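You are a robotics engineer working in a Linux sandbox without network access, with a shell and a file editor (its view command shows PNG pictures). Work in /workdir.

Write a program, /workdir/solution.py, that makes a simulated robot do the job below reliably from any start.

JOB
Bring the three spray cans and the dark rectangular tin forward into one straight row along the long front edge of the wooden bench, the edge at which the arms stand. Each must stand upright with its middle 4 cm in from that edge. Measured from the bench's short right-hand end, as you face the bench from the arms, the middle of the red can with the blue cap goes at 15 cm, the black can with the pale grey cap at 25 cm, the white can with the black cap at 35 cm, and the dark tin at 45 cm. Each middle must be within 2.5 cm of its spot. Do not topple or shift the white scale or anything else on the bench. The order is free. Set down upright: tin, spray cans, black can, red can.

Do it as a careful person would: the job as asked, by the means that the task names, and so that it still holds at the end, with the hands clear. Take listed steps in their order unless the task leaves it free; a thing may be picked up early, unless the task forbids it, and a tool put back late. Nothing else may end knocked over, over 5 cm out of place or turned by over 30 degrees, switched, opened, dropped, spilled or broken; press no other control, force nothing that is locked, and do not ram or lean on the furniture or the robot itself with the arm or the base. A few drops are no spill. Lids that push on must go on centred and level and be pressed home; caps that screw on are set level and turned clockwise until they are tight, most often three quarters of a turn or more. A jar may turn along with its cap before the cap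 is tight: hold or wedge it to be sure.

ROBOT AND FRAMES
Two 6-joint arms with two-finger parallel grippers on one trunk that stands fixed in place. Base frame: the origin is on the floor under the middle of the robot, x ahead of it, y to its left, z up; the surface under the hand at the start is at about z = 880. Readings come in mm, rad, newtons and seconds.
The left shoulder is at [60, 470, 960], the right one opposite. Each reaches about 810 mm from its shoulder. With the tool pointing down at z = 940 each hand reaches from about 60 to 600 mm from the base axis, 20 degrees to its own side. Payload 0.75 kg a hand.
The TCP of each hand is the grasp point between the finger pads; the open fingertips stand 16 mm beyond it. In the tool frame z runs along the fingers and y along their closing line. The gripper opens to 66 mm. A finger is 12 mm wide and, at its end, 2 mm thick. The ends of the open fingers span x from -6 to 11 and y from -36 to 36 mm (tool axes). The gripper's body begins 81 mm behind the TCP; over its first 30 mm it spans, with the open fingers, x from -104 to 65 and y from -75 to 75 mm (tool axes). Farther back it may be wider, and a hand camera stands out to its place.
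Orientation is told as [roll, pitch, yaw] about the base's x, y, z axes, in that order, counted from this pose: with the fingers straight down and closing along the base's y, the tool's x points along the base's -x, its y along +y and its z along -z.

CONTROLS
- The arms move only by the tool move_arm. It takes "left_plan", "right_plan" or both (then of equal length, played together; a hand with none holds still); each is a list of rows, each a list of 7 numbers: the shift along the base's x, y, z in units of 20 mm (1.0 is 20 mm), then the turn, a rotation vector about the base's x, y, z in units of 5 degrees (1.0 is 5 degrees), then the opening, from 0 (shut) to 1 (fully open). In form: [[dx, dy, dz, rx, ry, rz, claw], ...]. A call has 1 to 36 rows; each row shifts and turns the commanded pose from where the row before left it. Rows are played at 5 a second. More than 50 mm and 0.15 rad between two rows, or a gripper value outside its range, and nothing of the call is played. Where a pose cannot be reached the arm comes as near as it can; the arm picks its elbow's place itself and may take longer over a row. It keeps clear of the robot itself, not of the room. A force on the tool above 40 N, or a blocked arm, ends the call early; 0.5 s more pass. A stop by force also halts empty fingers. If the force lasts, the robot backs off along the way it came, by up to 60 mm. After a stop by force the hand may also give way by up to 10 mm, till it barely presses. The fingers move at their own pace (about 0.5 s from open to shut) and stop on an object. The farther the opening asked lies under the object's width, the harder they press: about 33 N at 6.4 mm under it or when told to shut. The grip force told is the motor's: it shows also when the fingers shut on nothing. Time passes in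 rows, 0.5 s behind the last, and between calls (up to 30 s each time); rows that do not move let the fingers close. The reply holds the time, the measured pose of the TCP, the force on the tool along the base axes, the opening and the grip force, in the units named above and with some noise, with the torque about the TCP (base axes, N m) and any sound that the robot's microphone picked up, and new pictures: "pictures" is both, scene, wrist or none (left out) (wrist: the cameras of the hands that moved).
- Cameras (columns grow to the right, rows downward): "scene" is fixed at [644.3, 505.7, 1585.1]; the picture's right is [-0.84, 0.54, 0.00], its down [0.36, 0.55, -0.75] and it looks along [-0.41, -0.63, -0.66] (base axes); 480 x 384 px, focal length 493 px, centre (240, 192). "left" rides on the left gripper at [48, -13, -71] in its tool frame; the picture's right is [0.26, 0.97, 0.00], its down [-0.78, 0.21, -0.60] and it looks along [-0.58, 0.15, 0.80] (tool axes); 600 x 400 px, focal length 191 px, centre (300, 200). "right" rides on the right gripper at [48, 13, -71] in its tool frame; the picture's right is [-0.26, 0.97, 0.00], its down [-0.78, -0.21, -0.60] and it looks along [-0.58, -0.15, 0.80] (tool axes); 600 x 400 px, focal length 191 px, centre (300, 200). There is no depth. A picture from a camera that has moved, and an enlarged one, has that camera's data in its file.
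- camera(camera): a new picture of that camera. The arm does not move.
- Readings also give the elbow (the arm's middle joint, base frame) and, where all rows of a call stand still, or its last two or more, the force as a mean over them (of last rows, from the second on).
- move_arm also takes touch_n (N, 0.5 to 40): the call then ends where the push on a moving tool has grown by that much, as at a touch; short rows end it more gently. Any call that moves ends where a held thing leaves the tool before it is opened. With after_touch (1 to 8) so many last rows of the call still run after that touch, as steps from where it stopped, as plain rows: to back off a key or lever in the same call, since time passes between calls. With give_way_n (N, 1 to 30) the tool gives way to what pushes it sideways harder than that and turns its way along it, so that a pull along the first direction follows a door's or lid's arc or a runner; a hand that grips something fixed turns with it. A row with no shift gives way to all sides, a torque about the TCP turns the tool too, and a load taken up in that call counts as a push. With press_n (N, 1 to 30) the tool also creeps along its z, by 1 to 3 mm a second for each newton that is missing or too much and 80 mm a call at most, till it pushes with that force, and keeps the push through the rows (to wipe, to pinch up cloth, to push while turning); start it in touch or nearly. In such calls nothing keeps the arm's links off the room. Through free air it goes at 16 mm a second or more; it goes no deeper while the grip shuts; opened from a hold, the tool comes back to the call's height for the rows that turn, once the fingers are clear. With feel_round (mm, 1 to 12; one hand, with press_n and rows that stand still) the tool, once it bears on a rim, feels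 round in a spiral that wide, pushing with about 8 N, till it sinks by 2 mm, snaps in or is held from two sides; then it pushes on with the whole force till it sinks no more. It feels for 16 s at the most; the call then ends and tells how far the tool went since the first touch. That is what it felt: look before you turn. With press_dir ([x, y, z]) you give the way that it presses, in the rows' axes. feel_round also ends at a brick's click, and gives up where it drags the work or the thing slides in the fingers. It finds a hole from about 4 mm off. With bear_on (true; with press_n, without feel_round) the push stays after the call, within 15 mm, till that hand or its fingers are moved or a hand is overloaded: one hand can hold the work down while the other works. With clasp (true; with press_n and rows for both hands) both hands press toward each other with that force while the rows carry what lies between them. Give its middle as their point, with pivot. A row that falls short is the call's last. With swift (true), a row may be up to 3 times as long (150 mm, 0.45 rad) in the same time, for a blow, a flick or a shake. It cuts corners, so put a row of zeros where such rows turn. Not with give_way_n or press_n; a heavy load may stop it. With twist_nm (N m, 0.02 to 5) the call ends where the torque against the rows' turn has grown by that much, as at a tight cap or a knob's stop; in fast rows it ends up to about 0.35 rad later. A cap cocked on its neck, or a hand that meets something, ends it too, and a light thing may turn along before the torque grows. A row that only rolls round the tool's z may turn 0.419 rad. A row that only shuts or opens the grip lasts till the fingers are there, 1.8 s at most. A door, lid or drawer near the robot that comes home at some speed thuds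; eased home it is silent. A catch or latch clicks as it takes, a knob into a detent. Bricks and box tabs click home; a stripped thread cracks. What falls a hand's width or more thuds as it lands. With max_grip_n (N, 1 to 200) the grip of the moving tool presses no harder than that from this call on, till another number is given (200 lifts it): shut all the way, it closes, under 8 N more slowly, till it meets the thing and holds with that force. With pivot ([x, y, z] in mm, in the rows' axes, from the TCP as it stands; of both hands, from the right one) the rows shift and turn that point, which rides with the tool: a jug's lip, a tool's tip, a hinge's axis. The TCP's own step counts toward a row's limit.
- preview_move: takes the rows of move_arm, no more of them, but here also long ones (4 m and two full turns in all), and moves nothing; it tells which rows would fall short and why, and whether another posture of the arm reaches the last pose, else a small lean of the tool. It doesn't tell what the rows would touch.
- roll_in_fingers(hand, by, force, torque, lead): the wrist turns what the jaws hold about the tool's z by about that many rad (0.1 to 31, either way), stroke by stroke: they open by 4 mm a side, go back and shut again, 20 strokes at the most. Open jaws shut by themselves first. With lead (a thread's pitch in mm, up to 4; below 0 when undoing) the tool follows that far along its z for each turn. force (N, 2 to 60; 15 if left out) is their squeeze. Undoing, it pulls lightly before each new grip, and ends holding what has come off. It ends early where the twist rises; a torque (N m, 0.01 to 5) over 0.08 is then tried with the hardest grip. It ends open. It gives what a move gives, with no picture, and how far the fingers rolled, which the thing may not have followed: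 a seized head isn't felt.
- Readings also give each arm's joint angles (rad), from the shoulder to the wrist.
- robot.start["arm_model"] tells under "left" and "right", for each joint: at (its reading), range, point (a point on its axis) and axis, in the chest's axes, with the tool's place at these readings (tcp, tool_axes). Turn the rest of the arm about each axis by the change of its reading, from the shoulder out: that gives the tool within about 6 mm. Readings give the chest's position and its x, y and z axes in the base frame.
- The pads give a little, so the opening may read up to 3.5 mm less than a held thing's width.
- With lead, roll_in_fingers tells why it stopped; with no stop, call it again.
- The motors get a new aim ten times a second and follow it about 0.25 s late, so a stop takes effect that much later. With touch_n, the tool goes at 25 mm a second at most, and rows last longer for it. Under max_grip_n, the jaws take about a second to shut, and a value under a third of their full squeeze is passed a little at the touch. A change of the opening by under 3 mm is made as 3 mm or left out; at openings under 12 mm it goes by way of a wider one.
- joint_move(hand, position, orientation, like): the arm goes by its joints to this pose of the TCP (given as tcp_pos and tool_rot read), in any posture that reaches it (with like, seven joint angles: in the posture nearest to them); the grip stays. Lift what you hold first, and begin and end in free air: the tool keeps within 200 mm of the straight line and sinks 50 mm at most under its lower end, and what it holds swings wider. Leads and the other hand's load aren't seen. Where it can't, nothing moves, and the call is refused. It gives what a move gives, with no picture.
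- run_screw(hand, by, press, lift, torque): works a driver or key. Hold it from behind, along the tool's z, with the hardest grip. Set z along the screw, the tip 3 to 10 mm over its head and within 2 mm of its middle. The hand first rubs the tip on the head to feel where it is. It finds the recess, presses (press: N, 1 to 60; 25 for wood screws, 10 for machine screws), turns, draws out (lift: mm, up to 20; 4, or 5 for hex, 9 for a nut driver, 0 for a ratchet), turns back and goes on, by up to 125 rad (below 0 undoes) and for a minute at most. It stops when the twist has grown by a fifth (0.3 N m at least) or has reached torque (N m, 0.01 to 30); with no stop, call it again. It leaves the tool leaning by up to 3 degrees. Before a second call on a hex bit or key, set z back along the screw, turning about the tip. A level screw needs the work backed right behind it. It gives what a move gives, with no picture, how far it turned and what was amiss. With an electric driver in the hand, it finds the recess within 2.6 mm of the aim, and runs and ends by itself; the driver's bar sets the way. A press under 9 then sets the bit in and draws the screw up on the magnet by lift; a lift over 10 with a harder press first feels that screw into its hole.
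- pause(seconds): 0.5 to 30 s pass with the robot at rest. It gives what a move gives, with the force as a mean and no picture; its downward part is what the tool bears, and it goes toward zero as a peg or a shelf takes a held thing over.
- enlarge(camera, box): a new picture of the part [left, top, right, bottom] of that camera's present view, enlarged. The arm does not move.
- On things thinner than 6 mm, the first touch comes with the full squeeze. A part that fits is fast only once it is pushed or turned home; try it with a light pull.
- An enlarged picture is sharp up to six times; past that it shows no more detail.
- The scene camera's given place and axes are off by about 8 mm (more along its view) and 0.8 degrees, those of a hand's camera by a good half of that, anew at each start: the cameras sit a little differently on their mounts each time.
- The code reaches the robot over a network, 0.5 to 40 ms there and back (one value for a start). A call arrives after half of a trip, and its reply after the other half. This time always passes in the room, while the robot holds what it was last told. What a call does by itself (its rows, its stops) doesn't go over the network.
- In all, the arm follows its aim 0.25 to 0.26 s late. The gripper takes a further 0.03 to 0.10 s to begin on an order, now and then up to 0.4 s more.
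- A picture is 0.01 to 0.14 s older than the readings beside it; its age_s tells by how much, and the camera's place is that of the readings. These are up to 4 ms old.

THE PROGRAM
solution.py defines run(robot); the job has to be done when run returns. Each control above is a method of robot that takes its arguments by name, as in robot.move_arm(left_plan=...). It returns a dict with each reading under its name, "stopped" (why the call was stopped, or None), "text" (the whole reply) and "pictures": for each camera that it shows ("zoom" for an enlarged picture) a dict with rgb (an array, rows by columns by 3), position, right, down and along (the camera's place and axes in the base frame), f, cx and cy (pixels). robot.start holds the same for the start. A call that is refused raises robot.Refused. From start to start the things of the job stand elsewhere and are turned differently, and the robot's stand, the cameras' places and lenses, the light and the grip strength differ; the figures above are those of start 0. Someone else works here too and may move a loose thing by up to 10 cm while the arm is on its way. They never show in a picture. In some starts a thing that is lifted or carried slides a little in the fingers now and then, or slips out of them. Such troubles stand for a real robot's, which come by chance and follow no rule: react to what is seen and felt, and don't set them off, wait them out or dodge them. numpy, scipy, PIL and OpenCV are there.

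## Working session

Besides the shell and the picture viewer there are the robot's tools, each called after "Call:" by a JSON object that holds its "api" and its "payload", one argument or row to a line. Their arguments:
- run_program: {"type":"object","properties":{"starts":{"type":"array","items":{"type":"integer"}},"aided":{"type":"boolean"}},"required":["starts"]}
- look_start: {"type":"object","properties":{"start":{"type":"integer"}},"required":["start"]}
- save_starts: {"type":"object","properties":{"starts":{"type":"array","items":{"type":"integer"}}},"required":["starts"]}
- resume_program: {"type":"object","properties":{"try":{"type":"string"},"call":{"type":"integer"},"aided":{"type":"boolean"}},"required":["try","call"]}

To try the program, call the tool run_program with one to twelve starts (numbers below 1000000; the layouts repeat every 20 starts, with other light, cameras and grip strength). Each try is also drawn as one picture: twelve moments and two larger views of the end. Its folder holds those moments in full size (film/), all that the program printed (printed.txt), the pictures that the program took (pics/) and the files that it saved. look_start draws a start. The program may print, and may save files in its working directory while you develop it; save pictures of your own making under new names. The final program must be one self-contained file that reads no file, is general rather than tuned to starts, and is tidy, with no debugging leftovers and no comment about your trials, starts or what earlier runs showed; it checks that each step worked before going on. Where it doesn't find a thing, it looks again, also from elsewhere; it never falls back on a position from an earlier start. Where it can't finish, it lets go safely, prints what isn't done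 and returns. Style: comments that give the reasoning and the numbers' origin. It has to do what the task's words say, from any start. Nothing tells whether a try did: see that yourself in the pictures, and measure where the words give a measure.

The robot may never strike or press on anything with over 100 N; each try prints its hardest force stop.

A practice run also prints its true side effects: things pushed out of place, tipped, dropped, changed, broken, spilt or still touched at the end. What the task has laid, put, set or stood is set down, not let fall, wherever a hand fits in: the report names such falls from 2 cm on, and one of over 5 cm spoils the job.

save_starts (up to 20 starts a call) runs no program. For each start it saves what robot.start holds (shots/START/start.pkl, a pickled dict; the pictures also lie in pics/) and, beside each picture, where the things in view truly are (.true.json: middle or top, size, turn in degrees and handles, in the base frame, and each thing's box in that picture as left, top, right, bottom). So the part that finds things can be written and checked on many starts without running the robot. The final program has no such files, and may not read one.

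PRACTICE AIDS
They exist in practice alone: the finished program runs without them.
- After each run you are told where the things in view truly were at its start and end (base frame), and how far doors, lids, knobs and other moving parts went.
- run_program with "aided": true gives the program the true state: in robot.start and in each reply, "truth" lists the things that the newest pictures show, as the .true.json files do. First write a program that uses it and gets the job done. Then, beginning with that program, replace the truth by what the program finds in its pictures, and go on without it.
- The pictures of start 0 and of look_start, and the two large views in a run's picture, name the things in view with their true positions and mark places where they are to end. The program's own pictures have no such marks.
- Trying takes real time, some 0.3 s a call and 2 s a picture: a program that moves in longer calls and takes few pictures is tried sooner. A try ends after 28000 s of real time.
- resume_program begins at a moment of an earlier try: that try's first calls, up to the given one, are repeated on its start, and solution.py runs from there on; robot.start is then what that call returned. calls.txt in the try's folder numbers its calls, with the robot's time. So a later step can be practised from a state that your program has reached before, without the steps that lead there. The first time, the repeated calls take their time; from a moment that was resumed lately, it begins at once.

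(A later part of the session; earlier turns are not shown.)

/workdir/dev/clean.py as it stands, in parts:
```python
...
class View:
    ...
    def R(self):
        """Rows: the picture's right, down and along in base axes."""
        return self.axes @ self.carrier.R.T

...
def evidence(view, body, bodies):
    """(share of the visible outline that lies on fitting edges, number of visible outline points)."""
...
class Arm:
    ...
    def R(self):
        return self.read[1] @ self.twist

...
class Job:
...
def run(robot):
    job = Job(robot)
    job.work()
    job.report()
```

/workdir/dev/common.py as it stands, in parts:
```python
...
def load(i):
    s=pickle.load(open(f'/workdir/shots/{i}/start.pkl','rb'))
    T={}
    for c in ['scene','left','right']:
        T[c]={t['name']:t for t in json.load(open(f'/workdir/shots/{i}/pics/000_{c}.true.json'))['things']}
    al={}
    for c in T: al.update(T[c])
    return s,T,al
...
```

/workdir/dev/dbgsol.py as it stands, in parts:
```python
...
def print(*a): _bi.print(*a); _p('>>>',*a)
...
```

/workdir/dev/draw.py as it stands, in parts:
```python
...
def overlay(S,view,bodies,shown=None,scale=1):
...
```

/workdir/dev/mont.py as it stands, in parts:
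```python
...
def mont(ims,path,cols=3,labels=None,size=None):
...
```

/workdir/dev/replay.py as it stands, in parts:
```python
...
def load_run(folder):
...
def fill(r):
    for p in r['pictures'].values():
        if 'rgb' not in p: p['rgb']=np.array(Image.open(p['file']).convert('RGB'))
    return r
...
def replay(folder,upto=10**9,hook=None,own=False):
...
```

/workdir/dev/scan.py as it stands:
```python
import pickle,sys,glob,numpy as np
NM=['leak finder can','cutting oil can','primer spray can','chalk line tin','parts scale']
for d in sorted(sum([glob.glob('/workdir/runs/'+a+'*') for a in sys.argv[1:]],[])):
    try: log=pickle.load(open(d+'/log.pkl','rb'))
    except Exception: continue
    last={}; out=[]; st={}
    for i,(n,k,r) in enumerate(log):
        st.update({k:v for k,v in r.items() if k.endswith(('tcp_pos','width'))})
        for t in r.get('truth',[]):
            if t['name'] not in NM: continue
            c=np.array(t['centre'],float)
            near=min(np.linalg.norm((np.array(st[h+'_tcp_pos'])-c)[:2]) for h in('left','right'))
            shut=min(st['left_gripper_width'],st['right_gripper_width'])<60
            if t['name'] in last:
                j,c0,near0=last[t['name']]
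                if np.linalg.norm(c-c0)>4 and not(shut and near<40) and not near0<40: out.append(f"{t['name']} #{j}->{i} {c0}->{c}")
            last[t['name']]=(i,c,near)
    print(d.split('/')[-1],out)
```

Call:
{"api": "run_program", "payload": {
  "starts": [21,43,68,91,105,126,147,174,199,220,242,263],
  "aided": true
}}

```text
start 21: the program ran to its end; ended at 184 s after 163 calls; force stops 0; side effects: none; picture: runs/011_start21/film.png
truly, at the start (base frame, mm): chalk line tin middle [381.0, 250.0, 937.0], turned -100.0 degrees; primer spray can middle [440.0, -72.0, 975.0], turned -134.0 degrees; cutting oil can middle [487.0, -198.0, 970.0], turned -119.0 degrees; leak finder can middle [411.0, -254.0, 965.0], turned 12.0 degrees; scale tare button middle [425.0, 20.0, 919.0], slid to -0.0 (shut 0.0, open 4.0); parts scale middle [500.0, 80.0, 900.0], turned -90.0 degrees; outlet tester middle [624.0, 280.0, 1020.0], turned -90.0 degrees
truly, at the end (base frame, mm): chalk line tin middle [294.0, 89.0, 937.0], turned -84.0 degrees; island north edge top [330.0, 800.0, 880.0], turned 90.0 degrees; primer spray can middle [292.0, 4.0, 975.0], turned -135.0 degrees; cutting oil can middle [288.0, -98.0, 970.0], turned -118.0 degrees; leak finder can middle [289.0, -201.0, 965.0], turned 13.0 degrees; ground fault test button middle [641.0, 428.0, 1025.0], slid to -0.0 (shut 0.0, open 4.0); ground fault reset button middle [641.0, 392.0, 1025.0], slid to -0.0 (shut 0.0, open 4.0); print button middle [458.0, 755.0, 934.0], slid to -0.0 (shut 0.0, open 4.0); label printer plug middle [636.0, 620.0, 1020.0], turned -90.0 degrees; outlet tester middle [624.0, 280.0, 1020.0], turned -90.0 degrees
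truly, parts that move: scale tare button slides from 0 (shut) to 4 (open) mm: -0 at the start, -0 to -0 on the way, -0 at the end; ground fault test button slides from 0 (shut) to 4 (open) mm: -0 at the start, -0 to -0 on the way, -0 at the end; ground fault reset button slides from 0 (shut) to 4 (open) mm: -0 at the start, -0 to -0 on the way, -0 at the end; print button slides from 0 (shut) to 4 (open) mm: -0 at the start, -0 to -0 on the way, -0 at the end; fuses drawer slides from 0 (shut) to 270 (open) mm: 0 at the start, 0 to 0 on the way, 0 at the end; test pump lever turns from 0 (shut) to 28 (open) degrees: -0 at the start, -0 to -0 on the way, -0 at the end
Done: the red can stands 1 mm from its spot.
Done: the black can stands 3 mm from its spot.
Done: the white can stands 6 mm from its spot.
Done: the tin stands 9 mm from its spot.

start 43: the program ran to its end; ended at 200 s after 170 calls; force stops 0; side effects: none; picture: runs/011_start43/film.png
truly, at the start (base frame, mm): chalk line tin middle [433.0, 317.0, 937.0], turned 173.0 degrees; island north edge top [380.0, 850.0, 880.0], turned 90.0 degrees; primer spray can middle [456.0, -62.0, 975.0], turned -89.0 degrees; cutting oil can middle [540.0, -130.0, 970.0], turned 90.0 degrees; leak finder can middle [467.0, -168.0, 965.0], turned 26.0 degrees; parts scale middle [550.0, 130.0, 900.0], turned -90.0 degrees; outlet tester middle [674.0, 330.0, 1020.0], turned -90.0 degrees
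truly, at the end (base frame, mm): chalk line tin middle [343.0, 141.0, 937.0], turned 84.0 degrees; island north edge top [380.0, 850.0, 880.0], turned 90.0 degrees; primer spray can middle [336.0, 52.0, 975.0], turned -89.0 degrees; cutting oil can middle [338.0, -51.0, 970.0], turned 89.0 degrees; leak finder can middle [341.0, -149.0, 965.0], turned 27.0 degrees
truly, parts that move: scale tare button slides from 0 (shut) to 4 (open) mm: -0 at the start, -0 to -0 on the way, -0 at the end; ground fault reset button slides from 0 (shut) to 4 (open) mm: -0 at the start, -0 to -0 on the way, -0 at the end; ground fault test button slides from 0 (shut) to 4 (open) mm: -0 at the start, -0 to -0 on the way, -0 at the end; fuses drawer slides from 0 (shut) to 270 (open) mm: 0 at the start, 0 to 0 on the way, 0 at the end; test pump lever turns from 0 (shut) to 28 (open) degrees: -0 at the start, -0 to -0 on the way, -0 at the end
Done: the red can stands 1 mm from its spot.
Done: the black can stands 4 mm from its spot.
Done: the white can stands 4 mm from its spot.
Done: the tin stands 9 mm from its spot.

start 68: the program ran to its end; ended at 174 s after 161 calls; force stops 0; side effects: none; picture: runs/011_start68/film.png
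truly, at the start (base frame, mm): chalk line tin middle [375.0, 275.0, 937.0], turned -86.0 degrees; primer spray can middle [405.0, -83.0, 975.0], turned 147.0 degrees; cutting oil can middle [490.0, -180.0, 970.0], turned 90.0 degrees; leak finder can middle [429.0, -202.0, 965.0], turned -96.0 degrees; scale tare button middle [425.0, 20.0, 919.0], slid to -0.0 (shut 0.0, open 4.0); parts scale middle [500.0, 80.0, 900.0], turned -90.0 degrees; outlet tester middle [624.0, 280.0, 1020.0], turned -90.0 degrees
truly, at the end (base frame, mm): chalk line tin middle [295.0, 94.0, 937.0], turned -87.0 degrees; island north edge top [330.0, 800.0, 880.0], turned 90.0 degrees; primer spray can middle [292.0, 6.0, 975.0], turned 147.0 degrees; cutting oil can middle [290.0, -100.0, 970.0], turned 94.0 degrees; leak finder can middle [288.0, -197.0, 965.0], turned -97.0 degrees; ground fault test button middle [641.0, 428.0, 1025.0], slid to -0.0 (shut 0.0, open 4.0); ground fault reset button middle [641.0, 392.0, 1025.0], slid to -0.0 (shut 0.0, open 4.0); print button middle [458.0, 755.0, 934.0], slid to -0.0 (shut 0.0, open 4.0); label printer plug middle [636.0, 620.0, 1020.0], turned -90.0 degrees; outlet tester middle [624.0, 280.0, 1020.0], turned -90.0 degrees; label printer cord middle [565.0, 644.0, 918.0]
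truly, parts that move: scale tare button slides from 0 (shut) to 4 (open) mm: -0 at the start, -0 to -0 on the way, -0 at the end; ground fault reset button slides from 0 (shut) to 4 (open) mm: -0 at the start, -0 to -0 on the way, -0 at the end; ground fault test button slides from 0 (shut) to 4 (open) mm: -0 at the start, -0 to -0 on the way, -0 at the end; fuses drawer slides from 0 (shut) to 270 (open) mm: 0 at the start, 0 to 0 on the way, 0 at the end; test pump lever turns from 0 (shut) to 28 (open) degrees: -0 at the start, -0 to -0 on the way, -0 at the end; print button slides from 0 (shut) to 4 (open) mm: -0 at the start, -0 to -0 on the way, -0 at the end
Done: the red can stands 3 mm from its spot.
Done: the black can stands 1 mm from its spot.
Done: the white can stands 6 mm from its spot.
Done: the tin stands 7 mm from its spot.

start 91: the program ran to its end; ended at 182 s after 161 calls; force stops 0; side effects: none; picture: runs/011_start91/film.png
truly, at the start (base frame, mm): chalk line tin middle [385.0, 305.0, 937.0], turned -90.0 degrees; primer spray can middle [415.0, -52.0, 975.0], turned -180.0 degrees; cutting oil can middle [482.0, -139.0, 970.0], turned -92.0 degrees; leak finder can middle [440.0, -212.0, 965.0], turned -63.0 degrees; scale tare button middle [425.0, 70.0, 919.0], slid to -0.0 (shut 0.0, open 4.0); parts scale middle [500.0, 130.0, 900.0], turned -90.0 degrees; outlet tester middle [624.0, 330.0, 1020.0], turned -90.0 degrees; ground fault reset button middle [641.0, 442.0, 1025.0], slid to -0.0 (shut 0.0, open 4.0)
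truly, at the end (base frame, mm): chalk line tin middle [293.0, 138.0, 937.0], turned -89.0 degrees; island north edge top [330.0, 850.0, 880.0], turned 90.0 degrees; primer spray can middle [288.0, 51.0, 975.0], turned 180.0 degrees; cutting oil can middle [291.0, -49.0, 970.0], turned -17.0 degrees; leak finder can middle [288.0, -153.0, 965.0], turned -62.0 degrees; ground fault test button middle [641.0, 478.0, 1025.0], slid to -0.0 (shut 0.0, open 4.0); ground fault reset button middle [641.0, 442.0, 1025.0], slid to -0.0 (shut 0.0, open 4.0); outlet tester middle [624.0, 330.0, 1020.0], turned -90.0 degrees
truly, parts that move: scale tare button slides from 0 (shut) to 4 (open) mm: -0 at the start, -0 to -0 on the way, -0 at the end; ground fault reset button slides from 0 (shut) to 4 (open) mm: -0 at the start, -0 to -0 on the way, -0 at the end; ground fault test button slides from 0 (shut) to 4 (open) mm: -0 at the start, -0 to -0 on the way, -0 at the end; fuses drawer slides from 0 (shut) to 270 (open) mm: 0 at the start, 0 to 0 on the way, 0 at the end; test pump lever turns from 0 (shut) to 28 (open) degrees: -0 at the start, -0 to -0 on the way, -0 at the end
Done: the red can stands 4 mm from its spot.
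Done: the black can stands 2 mm from its spot.
Done: the white can stands 5 mm from its spot.
Done: the tin stands 9 mm from its spot.

start 105: the program ran to its end; ended at 166 s after 154 calls; force stops 0; side effects: none; picture: runs/011_start105/film.png
truly, at the start (base frame, mm): chalk line tin middle [396.0, 179.0, 937.0], turned -84.0 degrees; primer spray can middle [400.0, -121.0, 975.0], turned 133.0 degrees; cutting oil can middle [485.0, -197.0, 970.0], turned 88.0 degrees; leak finder can middle [421.0, -325.0, 965.0], turned -30.0 degrees; scale tare button middle [425.0, -30.0, 919.0], slid to -0.0 (shut 0.0, open 4.0); parts scale middle [500.0, 30.0, 900.0], turned -90.0 degrees; outlet tester middle [624.0, 230.0, 1020.0], turned -90.0 degrees
truly, at the end (base frame, mm): chalk line tin middle [291.0, 45.0, 937.0], turned -85.0 degrees; island north edge top [330.0, 750.0, 880.0], turned 90.0 degrees; primer spray can middle [289.0, -44.0, 975.0], turned 134.0 degrees; cutting oil can middle [286.0, -149.0, 970.0], turned 87.0 degrees; leak finder can middle [289.0, -248.0, 965.0], turned -30.0 degrees; print button middle [458.0, 705.0, 934.0], slid to -0.0 (shut 0.0, open 4.0); label printer plug middle [636.0, 570.0, 1020.0], turned -90.0 degrees; ground fault test button middle [641.0, 378.0, 1025.0], slid to -0.0 (shut 0.0, open 4.0); label printer cord middle [565.0, 594.0, 918.0]; ground fault reset button middle [641.0, 342.0, 1025.0], slid to -0.0 (shut 0.0, open 4.0)
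truly, parts that move: scale tare button slides from 0 (shut) to 4 (open) mm: -0 at the start, -0 to -0 on the way, -0 at the end; ground fault reset button slides from 0 (shut) to 4 (open) mm: -0 at the start, -0 to -0 on the way, -0 at the end; ground fault test button slides from 0 (shut) to 4 (open) mm: -0 at the start, -0 to -0 on the way, -0 at the end; fuses drawer slides from 0 (shut) to 270 (open) mm: 0 at the start, 0 to 0 on the way, 0 at the end; test pump lever turns from 0 (shut) to 28 (open) degrees: -0 at the start, -0 to -0 on the way, -0 at the end; print button slides from 0 (shut) to 4 (open) mm: -0 at the start, -0 to -0 on the way, -0 at the end
Done: the red can stands 2 mm from its spot.
Done: the black can stands 4 mm from its spot.
Done: the white can stands 5 mm from its spot.
Done: the tin stands 5 mm from its spot.

start 126: the program ran to its end; ended at 209 s after 182 calls; force stops 0; side effects: none; picture: runs/011_start126/film.png
truly, at the start (base frame, mm): chalk line tin middle [490.0, 310.0, 937.0], turned 180.0 degrees; island north edge top [430.0, 800.0, 880.0], turned 90.0 degrees; primer spray can middle [513.0, -68.0, 975.0], turned -150.0 degrees; cutting oil can middle [558.0, -168.0, 970.0], turned -94.0 degrees; leak finder can middle [529.0, -243.0, 965.0], turned -11.0 degrees; scale tare button middle [525.0, 20.0, 919.0], slid to -0.0 (shut 0.0, open 4.0); parts scale middle [600.0, 80.0, 900.0], turned -90.0 degrees
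truly, at the end (base frame, mm): chalk line tin middle [390.0, 93.0, 937.0], turned 89.0 degrees; island north edge top [430.0, 800.0, 880.0], turned 90.0 degrees; primer spray can middle [392.0, 1.0, 975.0], turned -150.0 degrees; cutting oil can middle [387.0, -99.0, 970.0], turned -94.0 degrees; leak finder can middle [390.0, -200.0, 965.0], turned -10.0 degrees
truly, parts that move: scale tare button slides from 0 (shut) to 4 (open) mm: -0 at the start, -0 to -0 on the way, -0 at the end; ground fault reset button slides from 0 (shut) to 4 (open) mm: -0 at the start, -0 to -0 on the way, -0 at the end; ground fault test button slides from 0 (shut) to 4 (open) mm: -0 at the start, -0 to -0 on the way, -0 at the end; fuses drawer slides from 0 (shut) to 270 (open) mm: 0 at the start, 0 to 0 on the way, 0 at the end
Done: the red can stands 1 mm from its spot.
Done: the black can stands 3 mm from its spot.
Done: the white can stands 1 mm from its spot.
Done: the tin stands 7 mm from its spot.

start 147: the program ran to its end; ended at 178 s after 160 calls; force stops 0; side effects: none; picture: runs/011_start147/film.png
truly, at the start (base frame, mm): chalk line tin middle [433.0, 293.0, 937.0], turned 101.0 degrees; island north edge top [380.0, 850.0, 880.0], turned 90.0 degrees; primer spray can middle [469.0, -11.0, 975.0], turned 5.0 degrees; cutting oil can middle [498.0, -130.0, 970.0], turned 176.0 degrees; leak finder can middle [469.0, -253.0, 965.0], turned 124.0 degrees; print button middle [508.0, 805.0, 934.0], slid to -0.0 (shut 0.0, open 4.0); label printer lid middle [578.0, 850.0, 964.0], turned to -0.0 degrees (shut 0.0, open 95.0); label printer middle [527.0, 850.0, 920.0], turned -90.0 degrees; label printer cord middle [615.0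, 694.0, 918.0]; scale tare button middle [475.0, 70.0, 919.0], slid to -0.0 (shut 0.0, open 4.0); label printer plug middle [686.0, 670.0, 1020.0], turned -90.0 degrees; new label tape cassette middle [500.0, 985.0, 890.0], turned -90.0 degrees; moisture meter switch middle [415.0, 1053.0, 914.0], turned to -0.0 degrees (shut 0.0, open 50.0); moisture meter middle [373.0, 1050.0, 894.0], turned -180.0 degrees; parts scale middle [550.0, 130.0, 900.0], turned -90.0 degrees
truly, at the end (base frame, mm): chalk line tin middle [343.0, 144.0, 937.0], turned 86.0 degrees; island north edge top [380.0, 850.0, 880.0], turned 90.0 degrees; primer spray can middle [337.0, 49.0, 975.0], turned 3.0 degrees; cutting oil can middle [340.0, -49.0, 970.0], turned -169.0 degrees; leak finder can middle [339.0, -151.0, 965.0], turned 123.0 degrees
truly, parts that move: print button slides from 0 (shut) to 4 (open) mm: -0 at the start, -0 to -0 on the way, -0 at the end; label printer lid turns from 0 (shut) to 95 (open) degrees: -0 at the start, -0 to -0 on the way, -0 at the end; scale tare button slides from 0 (shut) to 4 (open) mm: -0 at the start, -0 to -0 on the way, -0 at the end; moisture meter switch turns from 0 (shut) to 50 (open) degrees: -0 at the start, -0 to -0 on the way, -0 at the end; ground fault reset button slides from 0 (shut) to 4 (open) mm: -0 at the start, -0 to -0 on the way, -0 at the end; ground fault test button slides from 0 (shut) to 4 (open) mm: -0 at the start, -0 to -0 on the way, -0 at the end; fuses drawer slides from 0 (shut) to 270 (open) mm: 0 at the start, 0 to 0 on the way, 0 at the end
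Done: the red can stands 2 mm from its spot.
Done: the black can stands 1 mm from its spot.
Done: the white can stands 4 mm from its spot.
Done: the tin stands 6 mm from its spot.

start 174: the program ran to its end; ended at 169 s after 151 calls; force stops 0; side effects: none; picture: runs/011_start174/film.png
truly, at the start (base frame, mm): chalk line tin middle [363.0, 196.0, 937.0], turned 85.0 degrees; primer spray can middle [409.0, -116.0, 975.0], turned -126.0 degrees; cutting oil can middle [486.0, -250.0, 970.0], turned 71.0 degrees; leak finder can middle [414.0, -356.0, 965.0], turned 109.0 degrees; scale tare button middle [425.0, -30.0, 919.0], slid to -0.0 (shut 0.0, open 4.0); parts scale middle [500.0, 30.0, 900.0], turned -90.0 degrees; outlet tester middle [624.0, 230.0, 1020.0], turned -90.0 degrees
truly, at the end (base frame, mm): chalk line tin middle [292.0, 45.0, 937.0], turned 84.0 degrees; island north edge top [330.0, 750.0, 880.0], turned 90.0 degrees; primer spray can middle [291.0, -40.0, 975.0], turned -125.0 degrees; cutting oil can middle [288.0, -144.0, 970.0], turned 87.0 degrees; leak finder can middle [287.0, -250.0, 965.0], turned 108.0 degrees; print button middle [458.0, 705.0, 934.0], slid to -0.0 (shut 0.0, open 4.0); label printer plug middle [636.0, 570.0, 1020.0], turned -90.0 degrees; label printer cord middle [565.0, 594.0, 918.0]; ground fault test button middle [641.0, 378.0, 1025.0], slid to -0.0 (shut 0.0, open 4.0); ground fault reset button middle [641.0, 342.0, 1025.0], slid to -0.0 (shut 0.0, open 4.0)
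truly, parts that move: scale tare button slides from 0 (shut) to 4 (open) mm: -0 at the start, -0 to -0 on the way, -0 at the end; ground fault reset button slides from 0 (shut) to 4 (open) mm: -0 at the start, -0 to -0 on the way, -0 at the end; fuses drawer slides from 0 (shut) to 270 (open) mm: 0 at the start, 0 to 0 on the way, 0 at the end; label printer lid turns from 0 (shut) to 95 (open) degrees: -0 at the start, -0 to -0 on the way, -0 at the end; ground fault test button slides from 0 (shut) to 4 (open) mm: -0 at the start, -0 to -0 on the way, -0 at the end; test pump lever turns from 0 (shut) to 28 (open) degrees: -0 at the start, -0 to -0 on the way, -0 at the end; print button slides from 0 (shut) to 4 (open) mm: -0 at the start, -0 to -0 on the way, -0 at the end
Done: the red can stands 4 mm from its spot.
Done: the black can stands 5 mm from its spot.
Done: the white can stands 9 mm from its spot.
Done: the tin stands 7 mm from its spot.

start 199: the program ran to its end; ended at 194 s after 183 calls; force stops 0; side effects: none; picture: runs/011_start199/film.png
truly, at the start (base frame, mm): chalk line tin middle [379.0, 306.0, 937.0], turned -93.0 degrees; primer spray can middle [407.0, -65.0, 975.0], turned 171.0 degrees; cutting oil can middle [448.0, -198.0, 970.0], turned 20.0 degrees; leak finder can middle [424.0, -312.0, 965.0], turned 52.0 degrees; scale tare button middle [425.0, 20.0, 919.0], slid to -0.0 (shut 0.0, open 4.0); parts scale middle [500.0, 80.0, 900.0], turned -90.0 degrees; outlet tester middle [624.0, 280.0, 1020.0], turned -90.0 degrees
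truly, at the end (base frame, mm): chalk line tin middle [293.0, 89.0, 937.0], turned -91.0 degrees; island north edge top [330.0, 800.0, 880.0], turned 90.0 degrees; primer spray can middle [286.0, 1.0, 975.0], turned 175.0 degrees; cutting oil can middle [291.0, -101.0, 970.0], turned 35.0 degrees; leak finder can middle [290.0, -201.0, 965.0], turned 55.0 degrees; ground fault test button middle [641.0, 428.0, 1025.0], slid to -0.0 (shut 0.0, open 4.0); ground fault reset button middle [641.0, 392.0, 1025.0], slid to -0.0 (shut 0.0, open 4.0); print button middle [458.0, 755.0, 934.0], slid to -0.0 (shut 0.0, open 4.0); label printer plug middle [636.0, 620.0, 1020.0], turned -90.0 degrees; outlet tester middle [624.0, 280.0, 1020.0], turned -90.0 degrees; label printer cord middle [565.0, 644.0, 918.0]
truly, parts that move: scale tare button slides from 0 (shut) to 4 (open) mm: -0 at the start, -0 to -0 on the way, -0 at the end; ground fault reset button slides from 0 (shut) to 4 (open) mm: -0 at the start, -0 to -0 on the way, -0 at the end; ground fault test button slides from 0 (shut) to 4 (open) mm: -0 at the start, -0 to -0 on the way, -0 at the end; fuses drawer slides from 0 (shut) to 270 (open) mm: 0 at the start, 0 to 0 on the way, 0 at the end; print button slides from 0 (shut) to 4 (open) mm: -0 at the start, -0 to -0 on the way, -0 at the end
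Planning anew: the red can has slid in the fingers.
Done: the red can stands 2 mm from its spot.
Done: the black can stands 1 mm from its spot.
Done: the white can stands 4 mm from its spot.
Done: the tin stands 9 mm from its spot.

start 220: the program ran to its end; ended at 613 s after 513 calls; force stops 0; side effects: none; picture: runs/011_start220/film.png
truly, at the start (base frame, mm): chalk line tin middle [386.0, 230.0, 937.0], turned -94.0 degrees; primer spray can middle [435.0, -127.0, 975.0], turned 173.0 degrees; cutting oil can middle [496.0, -256.0, 970.0], turned -52.0 degrees; leak finder can middle [424.0, -354.0, 965.0], turned -24.0 degrees; scale tare button middle [425.0, -30.0, 919.0], slid to -0.0 (shut 0.0, open 4.0); parts scale middle [500.0, 30.0, 900.0], turned -90.0 degrees; outlet tester middle [624.0, 230.0, 1020.0], turned -90.0 degrees
truly, at the end (base frame, mm): chalk line tin middle [292.0, 45.0, 937.0], turned -95.0 degrees; island north edge top [330.0, 750.0, 880.0], turned 90.0 degrees; primer spray can middle [291.0, -43.0, 975.0], turned 173.0 degrees; cutting oil can middle [321.0, -168.0, 970.0], turned -53.0 degrees; leak finder can middle [287.0, -250.0, 965.0], turned -25.0 degrees; print button middle [458.0, 705.0, 934.0], slid to -0.0 (shut 0.0, open 4.0); label printer plug middle [636.0, 570.0, 1020.0], turned -90.0 degrees; ground fault test button middle [641.0, 378.0, 1025.0], slid to -0.0 (shut 0.0, open 4.0); label printer cord middle [565.0, 594.0, 918.0]; ground fault reset button middle [641.0, 342.0, 1025.0], slid to -0.0 (shut 0.0, open 4.0)
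truly, parts that move: scale tare button slides from 0 (shut) to 4 (open) mm: -0 at the start, -0 to -0 on the way, -0 at the end; ground fault reset button slides from 0 (shut) to 4 (open) mm: -0 at the start, -0 to -0 on the way, -0 at the end; ground fault test button slides from 0 (shut) to 4 (open) mm: -0 at the start, -0 to -0 on the way, -0 at the end; fuses drawer slides from 0 (shut) to 270 (open) mm: 0 at the start, 0 to 0 on the way, 0 at the end; test pump lever turns from 0 (shut) to 28 (open) degrees: -0 at the start, -0 to -0 on the way, -0 at the end; print button slides from 0 (shut) to 4 (open) mm: -0 at the start, -0 to -0 on the way, -0 at the end
Planning anew: the red can is not where it was.
Planning anew: the red can is not where it was.
Planning anew: the red can is not where it was.
Planning anew: the red can is not where it was.
Planning anew: the red can is not where it was.
Planning anew: the red can is not where it was.
Planning anew: the red can is not where it was.
Planning anew: the red can is not where it was.
Planning anew: the red can is not where it was.
Planning anew: the red can is not where it was.
Planning anew: the red can is not where it was.
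Planning anew: the red can is not where it was.
Planning anew: the red can is not where it was.
Planning anew: the red can is not where it was.
Planning anew: the red can is not where it was.
Planning anew: the red can is not where it was.
Planning anew: the red can is not where it was.
Planning anew: the red can is not where it was.
Planning anew: the red can is not where it was.
Planning anew: the red can is not where it was.
Planning anew: the red can is not where it was.
Not done: the red can was not found standing on the bench.
Not done: the black can stands 36 mm from its spot.
Done: the white can stands 7 mm from its spot.
Done: the tin stands 6 mm from its spot.

start 242: the program ran to its end; ended at 185 s after 165 calls; force stops 0; side effects: none; picture: runs/011_start242/film.png
truly, at the start (base frame, mm): chalk line tin middle [364.0, 226.0, 937.0], turned 88.0 degrees; island north edge top [330.0, 750.0, 880.0], turned 90.0 degrees; primer spray can middle [402.0, -174.0, 975.0], turned 77.0 degrees; cutting oil can middle [480.0, -261.0, 970.0], turned -161.0 degrees; leak finder can middle [402.0, -337.0, 965.0], turned -77.0 degrees; scale tare button middle [425.0, -30.0, 919.0], slid to -0.0 (shut 0.0, open 4.0); parts scale middle [500.0, 30.0, 900.0], turned -90.0 degrees; outlet tester middle [624.0, 230.0, 1020.0], turned -90.0 degrees
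truly, at the end (base frame, mm): chalk line tin middle [293.0, 41.0, 937.0], turned 88.0 degrees; island north edge top [330.0, 750.0, 880.0], turned 90.0 degrees; primer spray can middle [292.0, -47.0, 975.0], turned 77.0 degrees; cutting oil can middle [288.0, -151.0, 970.0], turned -162.0 degrees; leak finder can middle [290.0, -248.0, 965.0], turned -77.0 degrees; print button middle [458.0, 705.0, 934.0], slid to -0.0 (shut 0.0, open 4.0); label printer plug middle [636.0, 570.0, 1020.0], turned -90.0 degrees; label printer cord middle [565.0, 594.0, 918.0]; ground fault test button middle [641.0, 378.0, 1025.0], slid to -0.0 (shut 0.0, open 4.0); ground fault reset button middle [641.0, 342.0, 1025.0], slid to -0.0 (shut 0.0, open 4.0)
truly, parts that move: scale tare button slides from 0 (shut) to 4 (open) mm: -0 at the start, -0 to -0 on the way, -0 at the end; ground fault reset button slides from 0 (shut) to 4 (open) mm: -0 at the start, -0 to -0 on the way, -0 at the end; ground fault test button slides from 0 (shut) to 4 (open) mm: -0 at the start, -0 to -0 on the way, -0 at the end; fuses drawer slides from 0 (shut) to 270 (open) mm: 0 at the start, 0 to 0 on the way, 0 at the end; test pump lever turns from 0 (shut) to 28 (open) degrees: -0 at the start, -0 to -0 on the way, -0 at the end; print button slides from 0 (shut) to 4 (open) mm: -0 at the start, -0 to -0 on the way, -0 at the end
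Done: the red can stands 2 mm from its spot.
Done: the black can stands 1 mm from its spot.
Done: the white can stands 6 mm from its spot.
Done: the tin stands 9 mm from its spot.

start 263: the program ran to its end; ended at 170 s after 152 calls; force stops 0; side effects: none; picture: runs/011_start263/film.png
truly, at the start (base frame, mm): chalk line tin middle [433.0, 317.0, 937.0], turned 173.0 degrees; island north edge top [380.0, 850.0, 880.0], turned 90.0 degrees; primer spray can middle [456.0, -62.0, 975.0], turned -89.0 degrees; cutting oil can middle [540.0, -130.0, 970.0], turned 90.0 degrees; leak finder can middle [467.0, -168.0, 965.0], turned 26.0 degrees; scale tare button middle [475.0, 70.0, 919.0], slid to -0.0 (shut 0.0, open 4.0); parts scale middle [550.0, 130.0, 900.0], turned -90.0 degrees
truly, at the end (base frame, mm): chalk line tin middle [342.0, 142.0, 937.0], turned 99.0 degrees; island north edge top [380.0, 850.0, 880.0], turned 90.0 degrees; primer spray can middle [340.0, 51.0, 975.0], turned -89.0 degrees; cutting oil can middle [339.0, -51.0, 970.0], turned 90.0 degrees; leak finder can middle [340.0, -150.0, 965.0], turned 27.0 degrees
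truly, parts that move: scale tare button slides from 0 (shut) to 4 (open) mm: -0 at the start, -0 to -0 on the way, -0 at the end; ground fault reset button slides from 0 (shut) to 4 (open) mm: -0 at the start, -0 to -0 on the way, -0 at the end; ground fault test button slides from 0 (shut) to 4 (open) mm: -0 at the start, -0 to -0 on the way, -0 at the end; fuses drawer slides from 0 (shut) to 270 (open) mm: 0 at the start, 0 to 0 on the way, 0 at the end; test pump lever turns from 0 (shut) to 28 (open) degrees: -0 at the start, -0 to -0 on the way, -0 at the end
Done: the red can stands 2 mm from its spot.
Done: the black can stands 2 mm from its spot.
Done: the white can stands 1 mm from its spot.
Done: the tin stands 6 mm from its spot.
```

```bash
cd /workdir; python3 dev/scan.py 011 | grep -v "\[\]"; grep -v "^   #" runs/011_start220/dbg.txt | cut -c1-200 | awk '/PLAN black/{c++} c>=1 && c<=3' | head -40; cat dev/show.py dev/replay.py dev/draw.py
```

```text
PLAN black can right cost 2.1 tilt 12 az 45->45 way [[495, -266], [288, -159]] bench [ 248.2 -408.7  880.1]
 LOOK#114 2v b0.80 red 0.65[-2,-9,0] bla 0.77[-1,-9,0] whi 0.75[-1,-9,0] tin 0.68[-1,-10,0] sca 0.70[-1,-9,0] [5,-3,3,1,-5,0] 0.3s
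 LOOK#120 1v b0.00 red 0.00[-2,-9,0] bla 0.79[-2,-9,0] whi 0.50[-1,-10,0] tin 0.33[-1,-10,0] sca 0.49[-1,-9,0] [2,0,-1,0,0,0] 0.2s
 LOOK#122 1v b0.00 red 0.00[-2,-9,0] bla 0.78[-1,-10,0] whi 0.45[-2,-9,0] tin 0.00[-1,-10,0] sca 0.37[-1,-9,0] [0,0,0,0,0,0] 0.2s
 LOOK#124 1v b0.00 red 0.00[-2,-9,0] bla 0.75[-1,-10,0] whi 0.00[-2,-9,0] tin 0.00[-1,-10,0] sca 0.40[-1,-9,0] [0,0,0,0,0,0] 0.2s
 LOOK#127 1v b0.00 red 0.00[-2,-9,0] bla 0.73[-1,-9,0] whi 0.00[-2,-9,0] tin 0.00[-1,-10,0] sca 0.35[-1,-9,0] [1,0,-1,0,0,0] 0.2s
 LOOK#129 1v b0.00 red 0.00[-2,-9,0] bla 0.71[-1,-10,0] whi 0.00[-2,-9,0] tin 0.00[-1,-10,0] sca 0.39[-1,-9,0] [0,0,0,0,0,0] 0.2s
 LOOK#132 2v b0.73 red 0.63[-1,-9,0] bla 0.71[0,-10,-1]z16/17 whi 0.76[-2,-10,0] tin 0.66[-1,-10,0] sca 0.69[-1,-9,0] [0,0,0,0,-1,0] 0.4s
 LOOK#134 1v b0.00 red 0.00[-1,-9,0] bla 0.73[1,-10,1]L2/3z7/6 whi 0.62[0,-10,0] tin 0.25[-1,-10,0] sca 0.45[-1,-9,0] [0,0,1,0,0,0] 0.3s
 LOOK#137 2v b0.77 red 0.56[-2,-9,0] bla 0.74[0,-10,-1]L1/1z21/22 whi 0.73[-1,-10,0] tin 0.57[-1,-10,0] sca 0.70[-1,-9,0] [0,2,-1,0,1,0] 0.5s
 LOOK#139 1v b0.00 red 0.00[-2,-9,0] bla 0.73[1,-9,0]z23/23 whi 0.64[0,-9,0] tin 0.00[-1,-10,0] sca 0.33[-1,-9,0] [0,2,1,0,1,0] 0.3s
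 LOOK#142 2v b0.87 red 0.00[-2,-9,0] bla 0.75[-3,-10,1]L1/1z21/20 whi 0.74[-3,-9,0] tin 0.64[-1,-10,0] sca 0.71[-1,-9,0] [-4,0,0,0,1,0] 0.5s
 LOOK#144 1v b0.85 red? 0.13 bla 0.75[-2,-10,0]z21/21 whi 0.81[-3,-8,0] tin 0.00[-1,-10,0] sca 0.29[-1,-9,0] [-1,1,0,0,0,0] 0.4s
 LOOK#147 1v b0.87 red? 0.04 bla 0.74[-2,-9,1]L1/1 whi 0.83[-3,-8,0] tin 0.00[-1,-10,0] sca 0.48[-1,-9,0] [0,0,1,0,0,0] 0.4s
 LOOK#151 2v b0.89 red 0.70[-2,-9,0] bla 0.79[-1,-9,0] whi 0.78[-2,-8,0] tin 0.68[-1,-10,0] sca 0.70[-1,-9,0] [1,0,-1,0,0,1] 0.7s
>>> Planning anew: the red can is not where it was.
PLAN black can right cost 1.3 tilt 12 az 45->45 way [[320, -177], [288, -159]] bench [ 248.3 -408.7  880.1]
 LOOK#154 2v b0.85 red 0.70[-2,-9,0] bla 0.81[-1,-9,0] whi 0.78[-2,-8,0] tin 0.70[-1,-10,0] sca 0.69[-1,-9,0] [0,0,0,0,0,0] 0.4s
 LOOK#157 1v b0.89 red 0.56[-2,-9,0] bla 0.80[-1,-10,0] whi 0.76[-2,-8,0] tin 0.37[-1,-10,0] sca 0.66[-1,-9,0] [-1,0,1,0,0,0] 0.3s
 LOOK#159 1v b0.85 red 0.35[-2,-9,0] bla 0.75[-2,-9,0] whi 0.77[-2,-8,0] tin 0.00[-1,-10,0] sca 0.66[-1,-9,0] [0,0,0,0,0,0] 0.3s
 LOOK#161 1v b0.91 red? 0.06 bla 0.69[-2,-10,0] whi 0.83[-3,-9,0] tin 0.00[-1,-10,0] sca 0.62[-1,-9,0] [0,-1,0,0,0,0] 0.3s
>>> Planning anew: the red can is not where it was.
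 LOOK#167 3v b0.86 red? 0.62 bla 0.71[0,-9,0] whi 0.82[-1,-9,0] tin 0.72[0,-9,0] sca 0.71[-1,-9,0] [0,0,-1,1,3,2] [-6,-2,-7,1,3,-3] 1.0s
 LOOK#172 3v b0.81 red? 0.54 bla 0.69[-1,-9,0] whi 0.71[-2,-9,0] tin 0.76[-2,-10,0] sca 0.77[-1,-9,0] [4,1,-1,-1,-2,0] [6,0,0,-1,2,0] 0.9s
 LOOK#177 3v b0.82 red 0.70[-1,-10,0] bla 0.68[-1,-9,0] whi 0.73[-1,-9,0] tin 0.63[-2,-10,0] sca 0.77[-1,-9,0] [-3,-1,0,0,3,0] [2,-2,0,-1,0,-1] 0.9s
PLAN black can right cost 1.3 tilt 12 az 45->45 way [[320, -177], [288, -159]] bench [ 248.3 -408.7  880.1]
 LOOK#181 2v b0.86 red 0.64[-2,-9,0] bla 0.83[-1,-9,0] whi 0.82[-2,-9,0] tin 0.66[-1,-10,0] sca 0.71[-1,-9,0] [-1,2,2,2,-3,-1] 0.4s
 LOOK#184 1v b0.90 red 0.52[-2,-9,0] bla 0.76[-1,-9,0] whi 0.73[-2,-8,0] tin 0.33[-1,-10,0] sca 0.68[-1,-9,0] [0,-1,-1,0,0,0] 0.3s
 LOOK#186 1v b0.91 red 0.32[-2,-9,0] bla 0.74[-2,-10,0] whi 0.82[-2,-9,0] tin 0.00[-1,-10,0] sca 0.64[-1,-9,0] [0,0,0,0,0,0] 0.3s
 LOOK#188 1v b0.87 red? 0.06 bla 0.68[-2,-10,0] whi 0.82[-3,-9,0] tin 0.00[-1,-10,0] sca 0.58[-1,-9,0] [0,-1,0,0,0,0] 0.4s
>>> Planning anew: the red can is not where it was.
 LOOK#194 3v b0.86 red 0.77[-2,-10,0] bla 0.76[-1,-9,0] whi 0.82[-2,-9,0] tin 0.68[-2,-9,0] sca 0.71[-1,-9,0] [0,0,-1,1,3,2] [-2,3,1,1,0,-1] 1.3s
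# show.py run:n[:view] ... -> overlays
import sys,numpy as np
from replay import *; from draw import overlay; from mont import mont
from collections import defaultdict
want=defaultdict(list)
for a in sys.argv[1:]:
    if a=='own': continue
    r,*x=a.split(':'); want[r].append(tuple(map(int,x)))
ims=[];lab=[]
for r,ws in want.items():
    def hook(S,L,views,n):
        for w in ws:
            if w[0]==n:
                for k,v in enumerate(views):
                    if len(w)==1 or w[1]==k: ims.append(overlay(S,v,L.bodies,L.known(),1.5)); lab.append(f'{r} {n}')
    S=replay('/workdir/runs/'+r,max(w[0] for w in ws),hook,own='own' in sys.argv)
    for l in S._F.getvalue().split('\n'):
        if any(f'LOOK#{w[0]} ' in l for w in ws): print(r,l)
mont(ims,'/workdir/pics/replay.png',2,lab)
import pickle,glob,sys,numpy as np,importlib,os
from PIL import Image
class Done(BaseException): pass
def load_run(folder):
    log=pickle.load(open(folder+'/log.pkl','rb'))
    files=sorted(glob.glob(folder+'/pics/*.png'))
    first={f.split('_')[-1][:-4]:f for f in files if os.path.basename(f).startswith('000_')}
    rest=sorted([f for f in files if not os.path.basename(f).startswith('000_')],key=lambda f:int(os.path.basename(f).split('_')[0]))
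    for c,p in log[0][2]['pictures'].items(): p['file']=first[c]
    for n,k,r in log[1:]:
        for c,p in r['pictures'].items():
            f=rest.pop(0); assert c in f,(c,f); p['file']=f
    return log
def fill(r):
    for p in r['pictures'].values():
        if 'rgb' not in p: p['rgb']=np.array(Image.open(p['file']).convert('RGB'))
    return r
class Replay:
    replay=True
    class Refused(Exception): pass
    def __init__(s,folder,upto=10**9): s.log=load_run(folder); s.start=fill(s.log[0][2]); s.i=0; s.upto=upto
    def __getattr__(s,n):
        def f(**k):
            s.i+=1
            if s.i>=len(s.log) or s.i>s.upto: raise Done()
            m,kk,r=s.log[s.i]
            if n=='move_arm' and m!=n:
                s.i-=1; s.S._R.log.pop(); return [e[2] for e in s.log[:s.i+1] if e[0]==n][-1]
            while n=='camera' and m=='move_arm':
                for a in s.arms: a.note(r)
                s.S._R.log.append(None); s.S._R.take(r); s.i+=1
                if s.i>=len(s.log): raise Done()
                m,kk,r=s.log[s.i]
            if m!=n or (n=='camera' and k!=kk): print('DIVERGED at',s.i,n,m); raise Done()
            return fill(r)
        return f
def replay(folder,upto=10**9,hook=None,own=False):
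    import runpy,types
    S=types.ModuleType('S'); sys.modules['S']=S; exec(compile(open(folder+'/solution.py' if own else '/workdir/dev/dbgsol.py').read(),'sol','exec'),S.__dict__)
    S._HOOK=(lambda *a: hook(S,*a)) if hook else None
    R=Replay(folder,upto); R.S=S; R.arms=[]; init=S.Arm.__init__
    def init2(a,*x): init(a,*x); R.arms.append(a)
    S.Arm.__init__=init2
    try: S.run(R)
    except Done: pass
    return S
if __name__=='__main__':
    # replay.py folder n1,n2,...  -> overlay montage
    from draw import overlay; from mont import mont
    ns=[int(x) for x in sys.argv[2].split(',')]; ims=[];lab=[]
    def hook(S,L,views,n):
        if n in ns:
            for v in views: ims.append(overlay(S,v,L.bodies,L.known(),1.5 if len(ns)>1 else 2)); lab.append(str(n))
    S=replay(sys.argv[1],max(ns),hook,own=len(sys.argv)>3)
    for l in S._F.getvalue().split('\n'):
        if any(f'LOOK#{n} ' in l for n in ns): print(l)
    mont(ims,'/workdir/pics/replay.png',2,lab)
import numpy as np, cv2
def overlay(S,view,bodies,shown=None,scale=1):
    im=view.rgb.astype(np.uint8).copy()
    im[view.blind]=(im[view.blind]*0.6+[60,0,60]).astype(np.uint8)
    im=cv2.resize(im,None,fx=scale,fy=scale,interpolation=cv2.INTER_CUBIC)
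    for b in (shown or [b for b in bodies if b.known]):
        o=S.Outline(view,b)
        if not len(o.rows) or not len(o.visible(view.cover(b,bodies)).rows): continue
        g,m=o.edges(3); u,d=view.project(o.points)
        for x,ok in zip(u,(abs(g)<1.2+.5*view.f/d)&(m>.35)):
            cv2.circle(im,tuple(((x+.5)*scale-.5).round().astype(int).tolist()),1,(0,255,0) if ok else (255,0,0),-1)
    return im
```

```bash
cd /workdir/dev; cat > relook.py <<'E'
# re-run single looks from recorded states with the present code
import pickle,sys,types,copy,numpy as np,glob
from replay import load_run,fill
import clean as S
NM={'red can':'leak finder can','black can':'cutting oil can','white can':'primer spray can','tin':'chalk line tin','scale':'parts scale'}
class Run:
    def __init__(s,name):
        s.name=name; s.folder='/workdir/runs/'+name; s.log=load_run(s.folder); s.states=pickle.load(open(s.folder+'/states.pkl','rb'))
        s.start=s.log[0][2]
    def truth(s,n):
        T={}
        for e in s.log[:n+1]:
            for t in e[2].get('truth',[]): T[t['name']]=t
        return {k:T[v] for k,v in NM.items() if v in T}
    def job(s,st):
        pics=iter(range(st['first'],st['n']+1))
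        def camera(camera):
            r=s.log[next(pics)][2]; return fill(dict(r,pictures={c:dict(p) for c,p in r['pictures'].items()}))
        job=S.Job(types.SimpleNamespace(start=s.start,camera=camera)); st=copy.deepcopy(st)
        for b in job.layout.bodies: vars(b).update(st['bodies'][b.name])
        vars(job.scene).update(st['scene'])
        for a,d in zip(job.arms,st['arms']): vars(a).update(d)
        job.held=next((b for b in job.layout.things if b.name==st['held']),None); job.in_hand=st['in_hand']
        return job
    def look(s,st):
        job=s.job(st); got={}
        up=job.layout.update
        def update(views,*a,**k): got['v']=views; return up(views,*a,**k)
        job.layout.update=update
        seen=job.look([a for a in job.arms if a.side in st['sides']],st['with_scene'])
        return job,got['v'],seen
    def at(s,n): return next(st for st in s.states if st['n']==n)
if __name__=='__main__':
    from draw import overlay; from mont import mont
    ims=[];lab=[];R={}
    for a in sys.argv[1:]:
        r,n,*k=a.split(':'); run=R.get(r) or R.setdefault(r,Run(r)); job,views,seen=run.look(run.at(int(n))); L=job.layout
        print(a,{b.name:(b.known,b in seen,[(round(float(x),2),c) for x,c in (S.evidence(v,b,L.bodies) for v in views)]) for b in L.loose})
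        for j,v in enumerate(views):
            if not k or int(k[0])==j: ims.append(overlay(S,v,L.bodies,L.bodies,1.5)); lab.append(a)
    mont(ims,'/workdir/pics/replay.png',2,lab)
E
python3 relook.py 011_start220:144 011_start220:159 011_start220:161 011_start220:167:0
```

```text
011_start220:144 {'red can': (False, False, [(0.18, 33)]), 'black can': (True, True, [(0.84, 100)]), 'white can': (True, True, [(0.94, 89)]), 'tin': (True, False, [(0.0, 0)]), 'scale': (True, False, [(1.0, 5)])}
011_start220:159 {'red can': (True, False, [(0.47, 34)]), 'black can': (True, True, [(0.82, 98)]), 'white can': (True, True, [(0.93, 73)]), 'tin': (True, False, [(0.0, 0)]), 'scale': (True, False, [(0.84, 44)])}
011_start220:161 {'red can': (False, False, [(0.08, 36)]), 'black can': (True, True, [(0.77, 116)]), 'white can': (True, True, [(0.97, 70)]), 'tin': (True, False, [(0.0, 0)]), 'scale': (True, False, [(0.89, 27)])}
011_start220:167:0 {'red can': (True, True, [(0.87, 31), (0.96, 70), (0.87, 23)]), 'black can': (True, True, [(0.86, 50), (0.94, 67), (0.87, 46)]), 'white can': (True, True, [(0.88, 111), (0.85, 66), (0.98, 42)]), 'tin': (True, True, [(1.0, 17), (0.79, 29), (0.97, 35)]), 'scale': (True, True, [(0.26, 19), (0.78, 55), (0.81, 89)])}
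```

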